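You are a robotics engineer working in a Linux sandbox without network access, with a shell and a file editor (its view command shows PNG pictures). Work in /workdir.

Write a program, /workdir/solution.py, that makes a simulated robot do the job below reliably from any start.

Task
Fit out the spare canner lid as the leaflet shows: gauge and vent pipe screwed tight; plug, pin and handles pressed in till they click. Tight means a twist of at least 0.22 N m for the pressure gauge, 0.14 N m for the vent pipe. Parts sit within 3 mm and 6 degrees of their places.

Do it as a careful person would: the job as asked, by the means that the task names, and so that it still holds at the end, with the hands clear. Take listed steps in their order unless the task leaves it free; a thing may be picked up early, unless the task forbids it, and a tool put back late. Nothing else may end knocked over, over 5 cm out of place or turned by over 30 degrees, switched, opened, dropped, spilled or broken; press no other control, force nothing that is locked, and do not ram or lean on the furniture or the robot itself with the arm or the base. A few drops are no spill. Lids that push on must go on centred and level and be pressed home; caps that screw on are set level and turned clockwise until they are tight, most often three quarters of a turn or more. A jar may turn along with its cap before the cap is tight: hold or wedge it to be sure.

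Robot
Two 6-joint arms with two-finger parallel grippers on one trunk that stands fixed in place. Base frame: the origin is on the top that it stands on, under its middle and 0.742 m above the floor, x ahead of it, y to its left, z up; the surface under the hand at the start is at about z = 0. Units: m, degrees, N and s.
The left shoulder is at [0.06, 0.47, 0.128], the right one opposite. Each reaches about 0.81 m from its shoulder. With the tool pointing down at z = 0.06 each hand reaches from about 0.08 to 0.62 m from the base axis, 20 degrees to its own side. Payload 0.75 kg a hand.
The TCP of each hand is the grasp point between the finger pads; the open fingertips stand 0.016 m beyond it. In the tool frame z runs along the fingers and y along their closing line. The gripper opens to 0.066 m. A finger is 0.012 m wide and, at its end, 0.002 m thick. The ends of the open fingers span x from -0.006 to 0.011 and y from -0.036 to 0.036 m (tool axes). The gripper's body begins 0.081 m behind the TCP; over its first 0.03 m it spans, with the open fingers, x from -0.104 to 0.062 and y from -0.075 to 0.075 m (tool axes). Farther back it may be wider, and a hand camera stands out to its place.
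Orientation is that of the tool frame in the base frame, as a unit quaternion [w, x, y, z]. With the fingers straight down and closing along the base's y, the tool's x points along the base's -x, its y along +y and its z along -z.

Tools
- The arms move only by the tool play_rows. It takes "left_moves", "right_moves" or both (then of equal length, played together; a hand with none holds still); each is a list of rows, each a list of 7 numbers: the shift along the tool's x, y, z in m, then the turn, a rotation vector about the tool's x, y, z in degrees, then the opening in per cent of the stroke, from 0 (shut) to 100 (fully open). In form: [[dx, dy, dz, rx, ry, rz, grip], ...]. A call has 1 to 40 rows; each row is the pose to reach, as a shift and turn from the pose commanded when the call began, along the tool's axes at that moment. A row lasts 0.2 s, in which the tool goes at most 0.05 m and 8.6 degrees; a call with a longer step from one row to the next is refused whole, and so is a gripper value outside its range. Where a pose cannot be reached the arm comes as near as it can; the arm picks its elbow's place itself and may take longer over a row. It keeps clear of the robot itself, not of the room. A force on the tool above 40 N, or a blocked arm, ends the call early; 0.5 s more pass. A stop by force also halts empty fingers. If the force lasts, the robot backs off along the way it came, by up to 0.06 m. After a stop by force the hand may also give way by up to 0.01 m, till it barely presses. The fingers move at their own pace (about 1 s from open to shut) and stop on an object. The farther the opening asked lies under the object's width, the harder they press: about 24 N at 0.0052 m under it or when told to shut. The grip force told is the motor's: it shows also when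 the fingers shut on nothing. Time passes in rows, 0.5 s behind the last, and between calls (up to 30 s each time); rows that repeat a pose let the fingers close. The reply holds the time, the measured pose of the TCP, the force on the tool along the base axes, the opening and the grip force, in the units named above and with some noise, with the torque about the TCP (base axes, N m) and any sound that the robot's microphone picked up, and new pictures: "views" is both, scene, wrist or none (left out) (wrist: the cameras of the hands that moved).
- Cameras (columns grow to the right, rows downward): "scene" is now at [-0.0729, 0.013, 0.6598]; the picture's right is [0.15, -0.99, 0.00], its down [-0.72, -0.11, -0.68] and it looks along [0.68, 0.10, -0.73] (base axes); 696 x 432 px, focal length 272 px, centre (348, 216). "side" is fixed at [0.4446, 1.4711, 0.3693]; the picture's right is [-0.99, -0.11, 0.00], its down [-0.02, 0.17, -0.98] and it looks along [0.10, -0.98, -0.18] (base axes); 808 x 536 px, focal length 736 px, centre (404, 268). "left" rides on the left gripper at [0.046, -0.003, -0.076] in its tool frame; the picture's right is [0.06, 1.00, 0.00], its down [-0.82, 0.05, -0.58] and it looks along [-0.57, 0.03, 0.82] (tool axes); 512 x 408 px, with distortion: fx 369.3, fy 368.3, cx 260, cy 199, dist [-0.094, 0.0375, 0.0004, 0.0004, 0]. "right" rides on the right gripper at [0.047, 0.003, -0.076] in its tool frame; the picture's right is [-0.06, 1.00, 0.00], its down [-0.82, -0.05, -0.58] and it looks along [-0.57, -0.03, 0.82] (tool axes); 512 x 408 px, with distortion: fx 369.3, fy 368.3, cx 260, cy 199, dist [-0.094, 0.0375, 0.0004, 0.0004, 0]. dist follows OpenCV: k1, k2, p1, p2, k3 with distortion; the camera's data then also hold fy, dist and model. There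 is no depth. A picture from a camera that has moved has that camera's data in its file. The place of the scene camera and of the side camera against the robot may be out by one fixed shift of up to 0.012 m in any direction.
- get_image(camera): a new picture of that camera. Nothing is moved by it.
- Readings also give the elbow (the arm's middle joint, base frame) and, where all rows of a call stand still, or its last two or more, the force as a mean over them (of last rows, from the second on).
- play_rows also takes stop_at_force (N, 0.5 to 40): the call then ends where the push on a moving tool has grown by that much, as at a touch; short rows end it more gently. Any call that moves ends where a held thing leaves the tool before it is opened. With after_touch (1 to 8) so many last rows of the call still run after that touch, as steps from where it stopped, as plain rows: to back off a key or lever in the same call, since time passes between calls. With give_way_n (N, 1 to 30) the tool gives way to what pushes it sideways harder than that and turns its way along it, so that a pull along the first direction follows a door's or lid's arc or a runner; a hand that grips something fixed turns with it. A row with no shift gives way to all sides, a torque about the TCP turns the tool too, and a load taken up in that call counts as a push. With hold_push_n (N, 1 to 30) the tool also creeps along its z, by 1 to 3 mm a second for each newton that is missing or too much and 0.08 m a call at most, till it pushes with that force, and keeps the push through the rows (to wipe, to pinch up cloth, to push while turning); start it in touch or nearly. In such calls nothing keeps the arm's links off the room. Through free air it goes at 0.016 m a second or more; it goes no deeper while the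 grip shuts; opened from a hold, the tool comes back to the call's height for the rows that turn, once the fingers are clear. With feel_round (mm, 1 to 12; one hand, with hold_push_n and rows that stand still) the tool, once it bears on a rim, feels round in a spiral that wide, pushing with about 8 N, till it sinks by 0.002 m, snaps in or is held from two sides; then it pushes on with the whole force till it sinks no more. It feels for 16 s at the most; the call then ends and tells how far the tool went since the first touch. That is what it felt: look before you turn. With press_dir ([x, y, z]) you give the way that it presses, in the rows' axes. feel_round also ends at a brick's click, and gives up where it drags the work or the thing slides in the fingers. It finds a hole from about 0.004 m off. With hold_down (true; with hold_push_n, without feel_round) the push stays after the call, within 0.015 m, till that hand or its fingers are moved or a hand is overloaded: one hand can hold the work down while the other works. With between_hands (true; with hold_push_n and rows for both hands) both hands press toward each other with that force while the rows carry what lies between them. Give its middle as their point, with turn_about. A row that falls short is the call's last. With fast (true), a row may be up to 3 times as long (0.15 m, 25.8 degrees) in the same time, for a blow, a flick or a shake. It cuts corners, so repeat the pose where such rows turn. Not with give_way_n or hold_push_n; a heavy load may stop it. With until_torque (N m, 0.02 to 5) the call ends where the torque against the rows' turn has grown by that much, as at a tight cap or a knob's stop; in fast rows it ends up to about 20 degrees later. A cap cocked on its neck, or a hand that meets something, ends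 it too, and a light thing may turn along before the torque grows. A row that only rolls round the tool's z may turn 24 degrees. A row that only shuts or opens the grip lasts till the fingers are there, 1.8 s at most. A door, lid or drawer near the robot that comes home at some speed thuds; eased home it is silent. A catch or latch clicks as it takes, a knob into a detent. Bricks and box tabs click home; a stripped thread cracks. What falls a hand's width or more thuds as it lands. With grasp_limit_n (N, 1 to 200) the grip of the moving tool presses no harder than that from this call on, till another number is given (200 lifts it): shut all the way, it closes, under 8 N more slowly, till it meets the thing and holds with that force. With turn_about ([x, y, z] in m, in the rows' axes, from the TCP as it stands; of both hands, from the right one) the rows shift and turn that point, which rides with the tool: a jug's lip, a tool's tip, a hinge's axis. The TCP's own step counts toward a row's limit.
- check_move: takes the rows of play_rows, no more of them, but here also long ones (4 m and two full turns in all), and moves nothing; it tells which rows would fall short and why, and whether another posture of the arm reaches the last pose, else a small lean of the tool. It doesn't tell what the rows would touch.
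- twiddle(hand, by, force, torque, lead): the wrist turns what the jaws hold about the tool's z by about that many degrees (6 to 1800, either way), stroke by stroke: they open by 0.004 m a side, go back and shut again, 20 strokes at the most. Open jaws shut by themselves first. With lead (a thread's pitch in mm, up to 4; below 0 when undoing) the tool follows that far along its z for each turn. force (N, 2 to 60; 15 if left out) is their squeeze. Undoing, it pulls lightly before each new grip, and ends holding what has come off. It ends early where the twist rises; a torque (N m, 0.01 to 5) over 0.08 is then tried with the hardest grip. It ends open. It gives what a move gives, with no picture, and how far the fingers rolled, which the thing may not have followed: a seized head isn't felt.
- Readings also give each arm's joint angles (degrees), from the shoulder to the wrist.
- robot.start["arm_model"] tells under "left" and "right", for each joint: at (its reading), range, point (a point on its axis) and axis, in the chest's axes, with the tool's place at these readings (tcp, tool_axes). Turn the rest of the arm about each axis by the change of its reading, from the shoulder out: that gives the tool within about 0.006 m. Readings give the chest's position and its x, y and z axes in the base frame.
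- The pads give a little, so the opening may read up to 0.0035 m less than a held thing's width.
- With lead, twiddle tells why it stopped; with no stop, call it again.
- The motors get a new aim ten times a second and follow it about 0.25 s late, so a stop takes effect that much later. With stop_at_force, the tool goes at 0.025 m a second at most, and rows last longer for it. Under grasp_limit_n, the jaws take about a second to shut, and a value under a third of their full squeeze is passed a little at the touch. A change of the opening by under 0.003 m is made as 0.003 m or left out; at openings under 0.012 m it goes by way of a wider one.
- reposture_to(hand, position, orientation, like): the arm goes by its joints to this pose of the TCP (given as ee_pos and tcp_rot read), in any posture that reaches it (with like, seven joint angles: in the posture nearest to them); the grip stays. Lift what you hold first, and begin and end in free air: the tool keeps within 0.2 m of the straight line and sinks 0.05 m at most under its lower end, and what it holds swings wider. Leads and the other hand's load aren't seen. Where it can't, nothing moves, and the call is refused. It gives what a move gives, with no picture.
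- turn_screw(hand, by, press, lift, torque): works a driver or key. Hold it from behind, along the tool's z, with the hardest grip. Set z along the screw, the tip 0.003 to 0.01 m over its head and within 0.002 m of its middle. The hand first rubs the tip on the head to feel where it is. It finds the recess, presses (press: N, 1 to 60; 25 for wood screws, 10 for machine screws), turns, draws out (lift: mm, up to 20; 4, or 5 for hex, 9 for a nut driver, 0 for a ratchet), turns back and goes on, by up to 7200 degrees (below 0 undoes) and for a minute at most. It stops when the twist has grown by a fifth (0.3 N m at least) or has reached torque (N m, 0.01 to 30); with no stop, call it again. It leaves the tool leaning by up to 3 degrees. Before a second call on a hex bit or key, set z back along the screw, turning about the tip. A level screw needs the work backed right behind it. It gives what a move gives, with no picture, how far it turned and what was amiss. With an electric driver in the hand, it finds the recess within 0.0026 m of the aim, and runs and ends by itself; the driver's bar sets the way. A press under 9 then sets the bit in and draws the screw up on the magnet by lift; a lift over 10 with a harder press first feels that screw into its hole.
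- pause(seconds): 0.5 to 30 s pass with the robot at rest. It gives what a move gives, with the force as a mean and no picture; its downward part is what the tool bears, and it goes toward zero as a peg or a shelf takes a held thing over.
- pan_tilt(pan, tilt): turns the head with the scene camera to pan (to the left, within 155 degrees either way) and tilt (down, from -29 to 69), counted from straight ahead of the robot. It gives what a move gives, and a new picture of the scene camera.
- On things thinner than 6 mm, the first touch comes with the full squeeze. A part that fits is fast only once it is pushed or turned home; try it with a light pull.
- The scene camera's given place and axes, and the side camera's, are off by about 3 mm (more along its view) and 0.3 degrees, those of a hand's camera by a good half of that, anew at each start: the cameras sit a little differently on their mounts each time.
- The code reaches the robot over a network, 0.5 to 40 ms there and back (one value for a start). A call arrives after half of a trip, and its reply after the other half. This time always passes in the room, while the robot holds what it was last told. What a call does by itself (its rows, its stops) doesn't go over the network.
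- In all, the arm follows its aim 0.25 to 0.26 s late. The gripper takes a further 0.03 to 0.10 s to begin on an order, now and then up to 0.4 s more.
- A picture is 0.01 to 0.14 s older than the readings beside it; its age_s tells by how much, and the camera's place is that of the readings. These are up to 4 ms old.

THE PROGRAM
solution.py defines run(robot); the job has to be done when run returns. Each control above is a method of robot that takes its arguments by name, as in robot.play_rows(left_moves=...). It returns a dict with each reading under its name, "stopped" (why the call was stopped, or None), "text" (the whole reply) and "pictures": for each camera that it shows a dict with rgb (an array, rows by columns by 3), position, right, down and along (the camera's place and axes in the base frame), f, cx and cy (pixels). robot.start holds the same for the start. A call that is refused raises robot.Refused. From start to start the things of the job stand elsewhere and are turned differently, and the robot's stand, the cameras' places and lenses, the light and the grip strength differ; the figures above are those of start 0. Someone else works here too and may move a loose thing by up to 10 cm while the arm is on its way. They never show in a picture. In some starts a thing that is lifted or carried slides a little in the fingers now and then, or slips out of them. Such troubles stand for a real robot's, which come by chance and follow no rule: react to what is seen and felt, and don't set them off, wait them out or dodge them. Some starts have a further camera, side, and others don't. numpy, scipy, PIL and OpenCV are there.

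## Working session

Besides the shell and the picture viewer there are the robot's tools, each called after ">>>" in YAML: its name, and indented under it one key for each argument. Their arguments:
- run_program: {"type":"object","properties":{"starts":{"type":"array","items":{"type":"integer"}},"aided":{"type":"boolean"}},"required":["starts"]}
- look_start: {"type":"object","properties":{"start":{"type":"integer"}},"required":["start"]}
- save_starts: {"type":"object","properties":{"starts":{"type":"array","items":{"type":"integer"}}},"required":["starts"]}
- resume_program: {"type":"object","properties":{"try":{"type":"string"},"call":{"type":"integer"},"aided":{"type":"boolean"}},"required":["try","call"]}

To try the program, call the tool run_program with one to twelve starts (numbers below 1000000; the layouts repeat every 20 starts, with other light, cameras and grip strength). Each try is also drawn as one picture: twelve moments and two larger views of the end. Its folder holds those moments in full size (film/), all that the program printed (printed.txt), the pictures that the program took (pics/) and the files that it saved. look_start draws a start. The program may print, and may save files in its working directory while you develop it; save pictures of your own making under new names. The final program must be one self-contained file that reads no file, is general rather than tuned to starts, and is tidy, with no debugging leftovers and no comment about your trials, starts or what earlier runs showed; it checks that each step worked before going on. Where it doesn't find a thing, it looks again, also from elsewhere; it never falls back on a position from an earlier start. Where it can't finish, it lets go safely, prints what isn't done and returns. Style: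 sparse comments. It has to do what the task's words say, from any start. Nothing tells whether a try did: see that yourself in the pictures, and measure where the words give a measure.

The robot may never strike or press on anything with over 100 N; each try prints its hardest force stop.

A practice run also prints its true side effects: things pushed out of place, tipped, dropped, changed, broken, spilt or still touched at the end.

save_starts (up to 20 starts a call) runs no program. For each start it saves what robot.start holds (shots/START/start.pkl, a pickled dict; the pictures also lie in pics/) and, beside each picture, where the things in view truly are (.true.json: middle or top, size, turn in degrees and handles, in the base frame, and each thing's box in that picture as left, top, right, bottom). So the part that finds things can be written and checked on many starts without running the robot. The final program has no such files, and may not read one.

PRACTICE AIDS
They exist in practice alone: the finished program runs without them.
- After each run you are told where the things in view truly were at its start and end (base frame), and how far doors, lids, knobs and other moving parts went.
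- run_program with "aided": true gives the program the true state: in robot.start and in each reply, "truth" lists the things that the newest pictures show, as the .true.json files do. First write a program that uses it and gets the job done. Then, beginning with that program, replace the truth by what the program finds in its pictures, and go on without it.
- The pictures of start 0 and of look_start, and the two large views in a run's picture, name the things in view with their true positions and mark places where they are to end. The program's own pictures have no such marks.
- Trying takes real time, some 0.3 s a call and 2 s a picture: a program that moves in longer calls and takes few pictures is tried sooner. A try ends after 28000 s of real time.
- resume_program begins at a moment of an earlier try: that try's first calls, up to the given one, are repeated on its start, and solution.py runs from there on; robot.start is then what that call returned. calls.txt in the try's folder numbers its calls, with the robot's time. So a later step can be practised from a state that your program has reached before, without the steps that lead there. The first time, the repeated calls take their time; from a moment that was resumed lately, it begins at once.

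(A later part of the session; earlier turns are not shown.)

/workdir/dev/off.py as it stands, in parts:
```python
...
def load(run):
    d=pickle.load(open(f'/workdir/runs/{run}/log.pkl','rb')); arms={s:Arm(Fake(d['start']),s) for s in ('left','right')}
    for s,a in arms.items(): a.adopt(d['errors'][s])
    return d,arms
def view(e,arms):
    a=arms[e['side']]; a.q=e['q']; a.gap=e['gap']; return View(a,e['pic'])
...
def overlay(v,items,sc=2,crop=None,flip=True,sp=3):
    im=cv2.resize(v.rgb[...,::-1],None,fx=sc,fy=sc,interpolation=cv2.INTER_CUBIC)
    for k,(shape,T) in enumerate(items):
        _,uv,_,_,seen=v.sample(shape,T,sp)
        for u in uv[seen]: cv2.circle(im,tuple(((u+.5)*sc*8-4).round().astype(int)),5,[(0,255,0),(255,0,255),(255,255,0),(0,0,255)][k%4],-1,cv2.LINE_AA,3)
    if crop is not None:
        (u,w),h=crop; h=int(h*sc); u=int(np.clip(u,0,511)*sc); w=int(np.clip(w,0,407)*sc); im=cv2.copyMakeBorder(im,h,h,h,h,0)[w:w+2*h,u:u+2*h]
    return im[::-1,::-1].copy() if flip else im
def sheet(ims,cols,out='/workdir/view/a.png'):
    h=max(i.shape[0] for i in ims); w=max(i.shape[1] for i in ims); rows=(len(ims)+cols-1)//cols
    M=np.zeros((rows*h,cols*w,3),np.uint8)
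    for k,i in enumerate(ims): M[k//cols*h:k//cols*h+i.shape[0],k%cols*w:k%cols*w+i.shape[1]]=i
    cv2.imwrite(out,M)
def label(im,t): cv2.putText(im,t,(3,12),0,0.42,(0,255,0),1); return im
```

>>> run_program:
  starts: [21,22,23,25,26,27,28,29]
  aided: true

```text
start 21: the program ran to its end; ended at 249 s after 86 calls; force stops 0; side effects: none; picture: runs/031_start21/film.png
truly, at the start (base frame, m): gauge washer middle [0.345, -0.315, 0.022], turned -90.0 degrees; regulator weight middle [0.303, 0.379, 0.025], turned 18.0 degrees; weight ring middle [0.27, 0.23, 0.024], turned -90.0 degrees; weight ring middle [0.27, 0.315, 0.024], turned -90.0 degrees; pressure gauge middle [0.428, -0.237, 0.02], turned 81.0 degrees; vent pipe middle [0.086, 0.245, 0.015], turned -151.0 degrees; safety plug middle [0.277, -0.356, 0.022], turned 57.0 degrees; lock pin middle [0.441, -0.128, 0.008], turned 53.0 degrees; lid handle middle [0.181, 0.266, 0.023], turned -131.0 degrees; lid handle middle [0.109, -0.342, 0.023], turned -130.0 degrees; spare canner lid middle [0.245, -0.005, 0.042], turned -90.0 degrees; canner board middle [0.255, -0.005, 0.016], turned -90.0 degrees; canner leaflet middle [0.536, 0.225, 0.133], turned -89.0 degrees
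truly, at the end (base frame, m): gauge washer middle [0.345, -0.315, 0.022], turned -90.0 degrees; regulator weight middle [0.303, 0.379, 0.025], turned 18.0 degrees; weight ring middle [0.27, 0.23, 0.024], turned -90.0 degrees; weight ring middle [0.27, 0.315, 0.024], turned -90.0 degrees; pressure gauge middle [0.428, -0.237, 0.02], turned 81.0 degrees; vent pipe middle [0.086, 0.245, 0.015], turned -151.0 degrees; safety plug middle [0.277, -0.356, 0.022], turned 57.0 degrees; lock pin middle [0.441, -0.128, 0.008], turned 53.0 degrees; lid handle middle [0.181, 0.266, 0.023], turned -131.0 degrees; lid handle middle [0.109, -0.342, 0.023], turned -130.0 degrees; canner leaflet middle [0.536, 0.225, 0.133], turned -89.0 degrees
14|39 left 6 (62.58 7.89 -0.55 -0.16 0.23 0.46 0.00 -0.37 -0.20 -1.88 2.29 1.72 -0.02 2.51 0.42 -0.11 -0.23 -0.00)
14|39 overviews 5
32|80 weight no free way
54|140 right 6 (46.97 3.76 0.79 0.08 0.16 -1.10 -0.00 -0.14 -0.39 2.76 -1.64 0.88 1.21 -0.74 -1.02 -0.05 -0.02 0.04)
54|141 overviews 5
85|205 handle no free way
85|205 handle no free way

start 22: the program ran to its end; ended at 281 s after 95 calls; force stops 0; side effects: none; picture: runs/031_start22/film.png
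truly, at the start (base frame, m): gauge washer middle [0.345, -0.315, 0.022], turned -90.0 degrees; regulator weight middle [0.353, 0.298, 0.037], turned 14.0 degrees; weight ring middle [0.27, 0.23, 0.024], turned -90.0 degrees; weight ring middle [0.27, 0.315, 0.024], turned -90.0 degrees; pressure gauge middle [0.414, -0.383, 0.019], turned 54.0 degrees; vent pipe middle [0.381, 0.375, 0.014], turned 158.0 degrees; safety plug middle [0.367, -0.207, 0.022], turned -97.0 degrees; lock pin middle [0.452, -0.235, 0.008], turned 104.0 degrees; lid handle middle [0.103, 0.273, 0.023], turned 131.0 degrees; lid handle middle [0.154, -0.339, 0.023], turned -117.0 degrees; spare canner lid middle [0.245, -0.005, 0.042], turned -90.0 degrees; canner board middle [0.255, -0.005, 0.016], turned -90.0 degrees; canner leaflet middle [0.538, 0.199, 0.133], turned -90.0 degrees
truly, at the end (base frame, m): gauge washer middle [0.345, -0.315, 0.022], turned -90.0 degrees; regulator weight middle [0.353, 0.298, 0.037], turned 14.0 degrees; weight ring middle [0.27, 0.23, 0.024], turned -90.0 degrees; weight ring middle [0.27, 0.315, 0.024], turned -90.0 degrees; pressure gauge middle [0.414, -0.383, 0.019], turned 54.0 degrees; vent pipe middle [0.381, 0.375, 0.014], turned 158.0 degrees; safety plug middle [0.367, -0.207, 0.022], turned -97.0 degrees; lock pin middle [0.452, -0.235, 0.008], turned 104.0 degrees; lid handle middle [0.103, 0.273, 0.023], turned 131.0 degrees; lid handle middle [0.154, -0.339, 0.023], turned -117.0 degrees; canner leaflet middle [0.538, 0.199, 0.133], turned -90.0 degrees
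14|37 left 6 (57.39 7.38 1.93 -0.02 -0.07 0.62 0.00 0.05 0.43 -2.06 0.09 -1.69 0.89 0.40 -0.73 -0.09 -0.13 -0.10)
14|38 overviews 5
56|143 right 6 (61.12 2.78 1.05 0.02 -0.03 -1.04 -0.00 -0.06 0.04 3.25 1.68 -6.39 4.19 1.23 -4.26 -0.02 0.04 0.14)
56|145 overviews 6

start 23: the program ran to its end; ended at 254 s after 89 calls; force stops 0; side effects: none; picture: runs/031_start23/film.png
truly, at the start (base frame, m): gauge washer middle [0.345, -0.315, 0.022], turned -90.0 degrees; regulator weight middle [0.39, 0.323, 0.037], turned -77.0 degrees; weight ring middle [0.27, 0.23, 0.024], turned -90.0 degrees; weight ring middle [0.27, 0.315, 0.024], turned -90.0 degrees; pressure gauge middle [0.401, -0.339, 0.023], turned -61.0 degrees; vent pipe middle [0.355, 0.23, 0.032], turned -90.0 degrees; safety plug middle [0.372, -0.273, 0.022], turned 1.0 degrees; lock pin middle [0.225, -0.399, 0.008], turned -107.0 degrees; lid handle middle [0.097, 0.23, 0.023], turned 99.0 degrees; lid handle middle [0.125, -0.268, 0.023], turned -64.0 degrees; spare canner lid middle [0.245, -0.005, 0.042], turned -90.0 degrees; canner board middle [0.255, -0.005, 0.016], turned -90.0 degrees; canner leaflet middle [0.525, 0.215, 0.133], turned -90.0 degrees
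truly, at the end (base frame, m): gauge washer middle [0.345, -0.315, 0.022], turned -90.0 degrees; regulator weight middle [0.39, 0.323, 0.037], turned -77.0 degrees; weight ring middle [0.27, 0.23, 0.024], turned -90.0 degrees; weight ring middle [0.27, 0.315, 0.024], turned -90.0 degrees; pressure gauge middle [0.401, -0.339, 0.023], turned -61.0 degrees; vent pipe middle [0.355, 0.23, 0.032], turned -90.0 degrees; safety plug middle [0.372, -0.273, 0.022], turned 1.0 degrees; lock pin middle [0.225, -0.399, 0.008], turned -107.0 degrees; lid handle middle [0.097, 0.23, 0.023], turned 99.0 degrees; lid handle middle [0.125, -0.268, 0.023], turned -64.0 degrees; canner leaflet middle [0.525, 0.215, 0.133], turned -90.0 degrees
14|40 left 6 (60.20 4.58 0.10 -0.04 -0.00 -0.69 -0.00 0.08 0.11 1.67 1.27 -0.95 -0.36 -0.57 0.44 0.05 0.01 -0.08)
14|41 overviews 5
55|142 right 6 (59.79 4.65 0.85 -0.05 -0.17 -0.15 -0.00 -0.03 0.48 0.36 0.88 -5.31 -0.53 -2.27 2.45 -0.01 0.04 0.09)
55|144 overviews 6
82|200 pin no free way
82|201 pin no free way

start 25: the program ran to its end; ended at 289 s after 95 calls; force stops 0; side effects: none; picture: runs/031_start25/film.png
truly, at the start (base frame, m): gauge washer middle [0.395, -0.265, 0.022], turned -90.0 degrees; regulator weight middle [0.209, 0.392, 0.037], turned -71.0 degrees; weight ring middle [0.32, 0.28, 0.024], turned -90.0 degrees; weight ring middle [0.32, 0.365, 0.024], turned -90.0 degrees; pressure gauge middle [0.476, -0.158, 0.02], turned 121.0 degrees; vent pipe middle [0.435, 0.332, 0.026], turned 96.0 degrees; safety plug middle [0.326, -0.303, 0.022], turned -114.0 degrees; lock pin middle [0.305, -0.25, 0.02], turned 12.0 degrees; lid handle middle [0.21, 0.28, 0.023], turned -134.0 degrees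; lid handle middle [0.19, -0.259, 0.023], turned 93.0 degrees; spare canner lid middle [0.295, 0.045, 0.042], turned -90.0 degrees; canner board middle [0.305, 0.045, 0.016], turned -90.0 degrees; canner leaflet middle [0.582, 0.227, 0.133], turned -90.0 degrees
truly, at the end (base frame, m): gauge washer middle [0.395, -0.265, 0.022], turned -90.0 degrees; regulator weight middle [0.209, 0.392, 0.037], turned -71.0 degrees; weight ring middle [0.32, 0.28, 0.024], turned -90.0 degrees; weight ring middle [0.32, 0.365, 0.024], turned -90.0 degrees; pressure gauge middle [0.476, -0.158, 0.02], turned 121.0 degrees; vent pipe middle [0.435, 0.332, 0.026], turned 96.0 degrees; safety plug middle [0.326, -0.303, 0.022], turned -114.0 degrees; lock pin middle [0.305, -0.25, 0.02], turned 12.0 degrees; lid handle middle [0.21, 0.28, 0.023], turned -134.0 degrees; lid handle middle [0.19, -0.259, 0.023], turned 93.0 degrees; canner leaflet middle [0.582, 0.227, 0.133], turned -90.0 degrees
14|40 left 6 (15.22 -45.58 0.66 0.06 -0.19 0.04 0.00 0.02 0.36 -0.05 2.32 0.59 -0.49 -0.33 -2.31 0.07 -0.21 -0.26)
14|41 overviews 5
57|143 right 6 (9.37 -44.17 0.61 -0.02 0.01 0.12 0.00 0.21 -0.29 -0.87 1.98 -1.91 1.57 -0.11 -0.16 -0.03 -0.06 -0.14)
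57|144 overviews 6

start 26: the program ran to its end; ended at 269 s after 96 calls; force stops 0; side effects: none; picture: runs/031_start26/film.png
truly, at the start (base frame, m): gauge washer middle [0.445, -0.315, 0.022], turned -90.0 degrees; regulator weight middle [0.22, 0.348, 0.037], turned -127.0 degrees; weight ring middle [0.37, 0.23, 0.024], turned -90.0 degrees; weight ring middle [0.37, 0.315, 0.024], turned -90.0 degrees; pressure gauge middle [0.388, -0.386, 0.018], turned 48.0 degrees; vent pipe middle [0.24, 0.212, 0.026], turned -98.0 degrees; safety plug middle [0.503, -0.312, 0.022], turned -156.0 degrees; lock pin middle [0.397, -0.234, 0.02], turned 171.0 degrees; lid handle middle [0.255, 0.255, 0.023], turned -90.0 degrees; lid handle middle [0.289, -0.381, 0.02], turned 156.0 degrees; spare canner lid middle [0.345, -0.005, 0.042], turned -90.0 degrees; canner board middle [0.355, -0.005, 0.016], turned -90.0 degrees; canner leaflet middle [0.636, 0.199, 0.133], turned -91.0 degrees
truly, at the end (base frame, m): gauge washer middle [0.445, -0.315, 0.022], turned -90.0 degrees; regulator weight middle [0.22, 0.348, 0.037], turned -127.0 degrees; weight ring middle [0.37, 0.23, 0.024], turned -90.0 degrees; weight ring middle [0.37, 0.315, 0.024], turned -90.0 degrees; pressure gauge middle [0.388, -0.386, 0.018], turned 48.0 degrees; vent pipe middle [0.241, 0.21, 0.025], turned -84.0 degrees; safety plug middle [0.503, -0.312, 0.022], turned -156.0 degrees; lock pin middle [0.455, -0.276, 0.02], turned -117.0 degrees; lid handle middle [0.255, 0.255, 0.023], turned -90.0 degrees; lid handle middle [0.289, -0.381, 0.02], turned 156.0 degrees
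14|40 left 6 (-48.13 7.70 1.58 -0.15 0.12 1.22 0.00 0.06 -0.23 -3.46 -0.40 -0.84 0.40 1.07 -1.95 -0.05 -0.05 -0.00)
14|41 overviews 5
57|141 right 6 (-49.72 1.76 0.59 -0.04 -0.06 -0.65 -0.00 0.28 -0.57 2.47 -0.54 0.78 2.34 -1.23 -1.82 -0.03 -0.07 -0.19)
57|142 overviews 7

start 27: the program ran to its end; ended at 276 s after 95 calls; force stops 0; side effects: none; picture: runs/031_start27/film.png
truly, at the start (base frame, m): gauge washer middle [0.445, -0.315, 0.022], turned -90.0 degrees; regulator weight middle [0.276, 0.256, 0.037], turned 103.0 degrees; weight ring middle [0.37, 0.23, 0.024], turned -90.0 degrees; weight ring middle [0.37, 0.315, 0.024], turned -90.0 degrees; pressure gauge middle [0.449, -0.377, 0.02], turned -22.0 degrees; vent pipe middle [0.486, 0.397, 0.014], turned 66.0 degrees; safety plug middle [0.509, -0.297, 0.022], turned 135.0 degrees; lock pin middle [0.403, -0.207, 0.02], turned -18.0 degrees; lid handle middle [0.173, 0.308, 0.019], turned -138.0 degrees; lid handle middle [0.179, -0.278, 0.02], turned -119.0 degrees; spare canner lid middle [0.345, -0.005, 0.042], turned -90.0 degrees; canner board middle [0.355, -0.005, 0.016], turned -90.0 degrees; canner leaflet middle [0.627, 0.227, 0.133], turned -90.0 degrees
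truly, at the end (base frame, m): gauge washer middle [0.445, -0.315, 0.022], turned -90.0 degrees; regulator weight middle [0.276, 0.256, 0.037], turned 103.0 degrees; weight ring middle [0.37, 0.23, 0.024], turned -90.0 degrees; weight ring middle [0.37, 0.315, 0.024], turned -90.0 degrees; pressure gauge middle [0.449, -0.377, 0.02], turned -22.0 degrees; vent pipe middle [0.486, 0.397, 0.014], turned 66.0 degrees; safety plug middle [0.509, -0.297, 0.022], turned 135.0 degrees; lock pin middle [0.403, -0.207, 0.02], turned -18.0 degrees; lid handle middle [0.173, 0.308, 0.019], turned -138.0 degrees; lid handle middle [0.179, -0.278, 0.02], turned -119.0 degrees
14|39 left 6 (-53.82 5.15 1.94 0.01 0.05 0.06 0.00 -0.08 0.15 0.03 -2.59 -1.22 0.81 0.94 -0.82 -0.12 -0.10 -0.31)
14|40 overviews 5
57|143 right 6 (-43.93 4.61 -0.02 0.02 0.04 -0.27 -0.00 -0.17 0.12 0.65 0.26 0.25 1.67 1.21 -1.10 0.13 -0.03 -0.07)
57|144 overviews 6

start 28: the program ran to its end; ended at 268 s after 95 calls; force stops 0; side effects: none; picture: runs/031_start28/film.png
truly, at the start (base frame, m): gauge washer middle [0.445, -0.315, 0.022], turned -90.0 degrees; regulator weight middle [0.468, 0.404, 0.015], turned -157.0 degrees; weight ring middle [0.37, 0.23, 0.024], turned -90.0 degrees; weight ring middle [0.37, 0.315, 0.024], turned -90.0 degrees; pressure gauge middle [0.541, -0.097, 0.016], turned -32.0 degrees; vent pipe middle [0.241, 0.214, 0.026], turned 107.0 degrees; safety plug middle [0.532, -0.241, 0.01], turned -45.0 degrees; lock pin middle [0.477, -0.358, 0.02], turned -141.0 degrees; lid handle middle [0.237, 0.387, 0.015], turned -135.0 degrees; lid handle middle [0.282, -0.379, 0.02], turned 176.0 degrees; spare canner lid middle [0.345, -0.005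, 0.042], turned -90.0 degrees; canner board middle [0.355, -0.005, 0.016], turned -90.0 degrees; canner leaflet middle [0.636, 0.232, 0.133], turned -90.0 degrees
truly, at the end (base frame, m): gauge washer middle [0.445, -0.315, 0.022], turned -90.0 degrees; regulator weight middle [0.468, 0.404, 0.015], turned -157.0 degrees; weight ring middle [0.37, 0.23, 0.024], turned -90.0 degrees; weight ring middle [0.37, 0.315, 0.024], turned -90.0 degrees; pressure gauge middle [0.541, -0.097, 0.016], turned -32.0 degrees; vent pipe middle [0.241, 0.214, 0.026], turned 107.0 degrees; safety plug middle [0.532, -0.241, 0.01], turned -45.0 degrees; lock pin middle [0.477, -0.358, 0.02], turned -141.0 degrees; lid handle middle [0.237, 0.387, 0.015], turned -135.0 degrees; lid handle middle [0.282, -0.379, 0.02], turned 176.0 degrees
14|40 left 6 (-48.70 3.27 0.48 -0.12 0.13 -0.09 -0.00 -0.04 -0.01 0.72 -1.04 1.45 1.06 -1.56 -2.10 -0.16 -0.08 0.20)
14|41 overviews 5
57|144 right 6 (-37.39 4.41 0.71 -0.12 -0.19 -0.97 -0.00 0.02 0.28 2.37 2.20 -3.09 -0.34 -0.05 -3.44 0.08 -0.02 -0.03)
57|145 overviews 6

start 29: the program ran to its end; ended at 266 s after 91 calls; force stops 0; side effects: none; picture: runs/031_start29/film.png
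truly, at the start (base frame, m): gauge washer middle [0.345, -0.315, 0.022], turned -90.0 degrees; regulator weight middle [0.192, 0.376, 0.031], turned 173.0 degrees; weight ring middle [0.27, 0.23, 0.024], turned -90.0 degrees; weight ring middle [0.27, 0.315, 0.024], turned -90.0 degrees; pressure gauge middle [0.357, -0.361, 0.023], turned -118.0 degrees; vent pipe middle [0.328, 0.343, 0.026], turned -160.0 degrees; safety plug middle [0.254, -0.272, 0.022], turned -38.0 degrees; lock pin middle [0.399, -0.224, 0.02], turned 92.0 degrees; lid handle middle [0.178, 0.254, 0.023], turned 46.0 degrees; lid handle middle [0.1, -0.251, 0.023], turned 57.0 degrees; spare canner lid middle [0.245, -0.005, 0.042], turned -90.0 degrees; canner board middle [0.255, -0.005, 0.016], turned -90.0 degrees; canner leaflet middle [0.525, 0.215, 0.133], turned -90.0 degrees
truly, at the end (base frame, m): gauge washer middle [0.345, -0.315, 0.022], turned -90.0 degrees; regulator weight middle [0.192, 0.376, 0.031], turned 173.0 degrees; weight ring middle [0.27, 0.23, 0.024], turned -90.0 degrees; weight ring middle [0.27, 0.315, 0.024], turned -90.0 degrees; pressure gauge middle [0.357, -0.361, 0.023], turned -118.0 degrees; vent pipe middle [0.328, 0.343, 0.026], turned -160.0 degrees; safety plug middle [0.254, -0.272, 0.022], turned -38.0 degrees; lock pin middle [0.399, -0.224, 0.02], turned 92.0 degrees; lid handle middle [0.178, 0.254, 0.023], turned 46.0 degrees; lid handle middle [0.1, -0.251, 0.023], turned 57.0 degrees; canner leaflet middle [0.525, 0.215, 0.133], turned -90.0 degrees
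14|40 left 6 (52.45 5.19 1.32 -0.10 0.15 0.20 0.00 -0.16 0.12 -0.64 -0.98 -0.67 0.25 -0.60 -0.52 0.00 0.03 -0.18)
14|41 overviews 5
34|88 weight no free way
54|139 right 6 (56.87 3.36 0.97 0.03 0.00 -1.15 -0.00 -0.26 0.31 2.83 0.43 3.79 -0.48 -0.16 1.93 -0.00 -0.11 -0.10)
54|140 overviews 5
```

```bash
cd /workdir/dev && cat > v5.py <<'E'
from off import *
ims=[]
for run in sys.argv[1].split(','):
    d,arms=load(run); es=[e for e in d['log'] if e['tag']=='survey']
    for side in ('left','right'):
        for e in [e for e in es if e['side']==side][1:5:int(sys.argv[2])]: ims.append(label(overlay(view(e,arms),[],.8),run[4:]+' '+side))
sheet(ims,4)
E
python3 v5.py 031_start21,031_start22,031_start23,031_start25,031_start26 2
```

```text
(no output)
```

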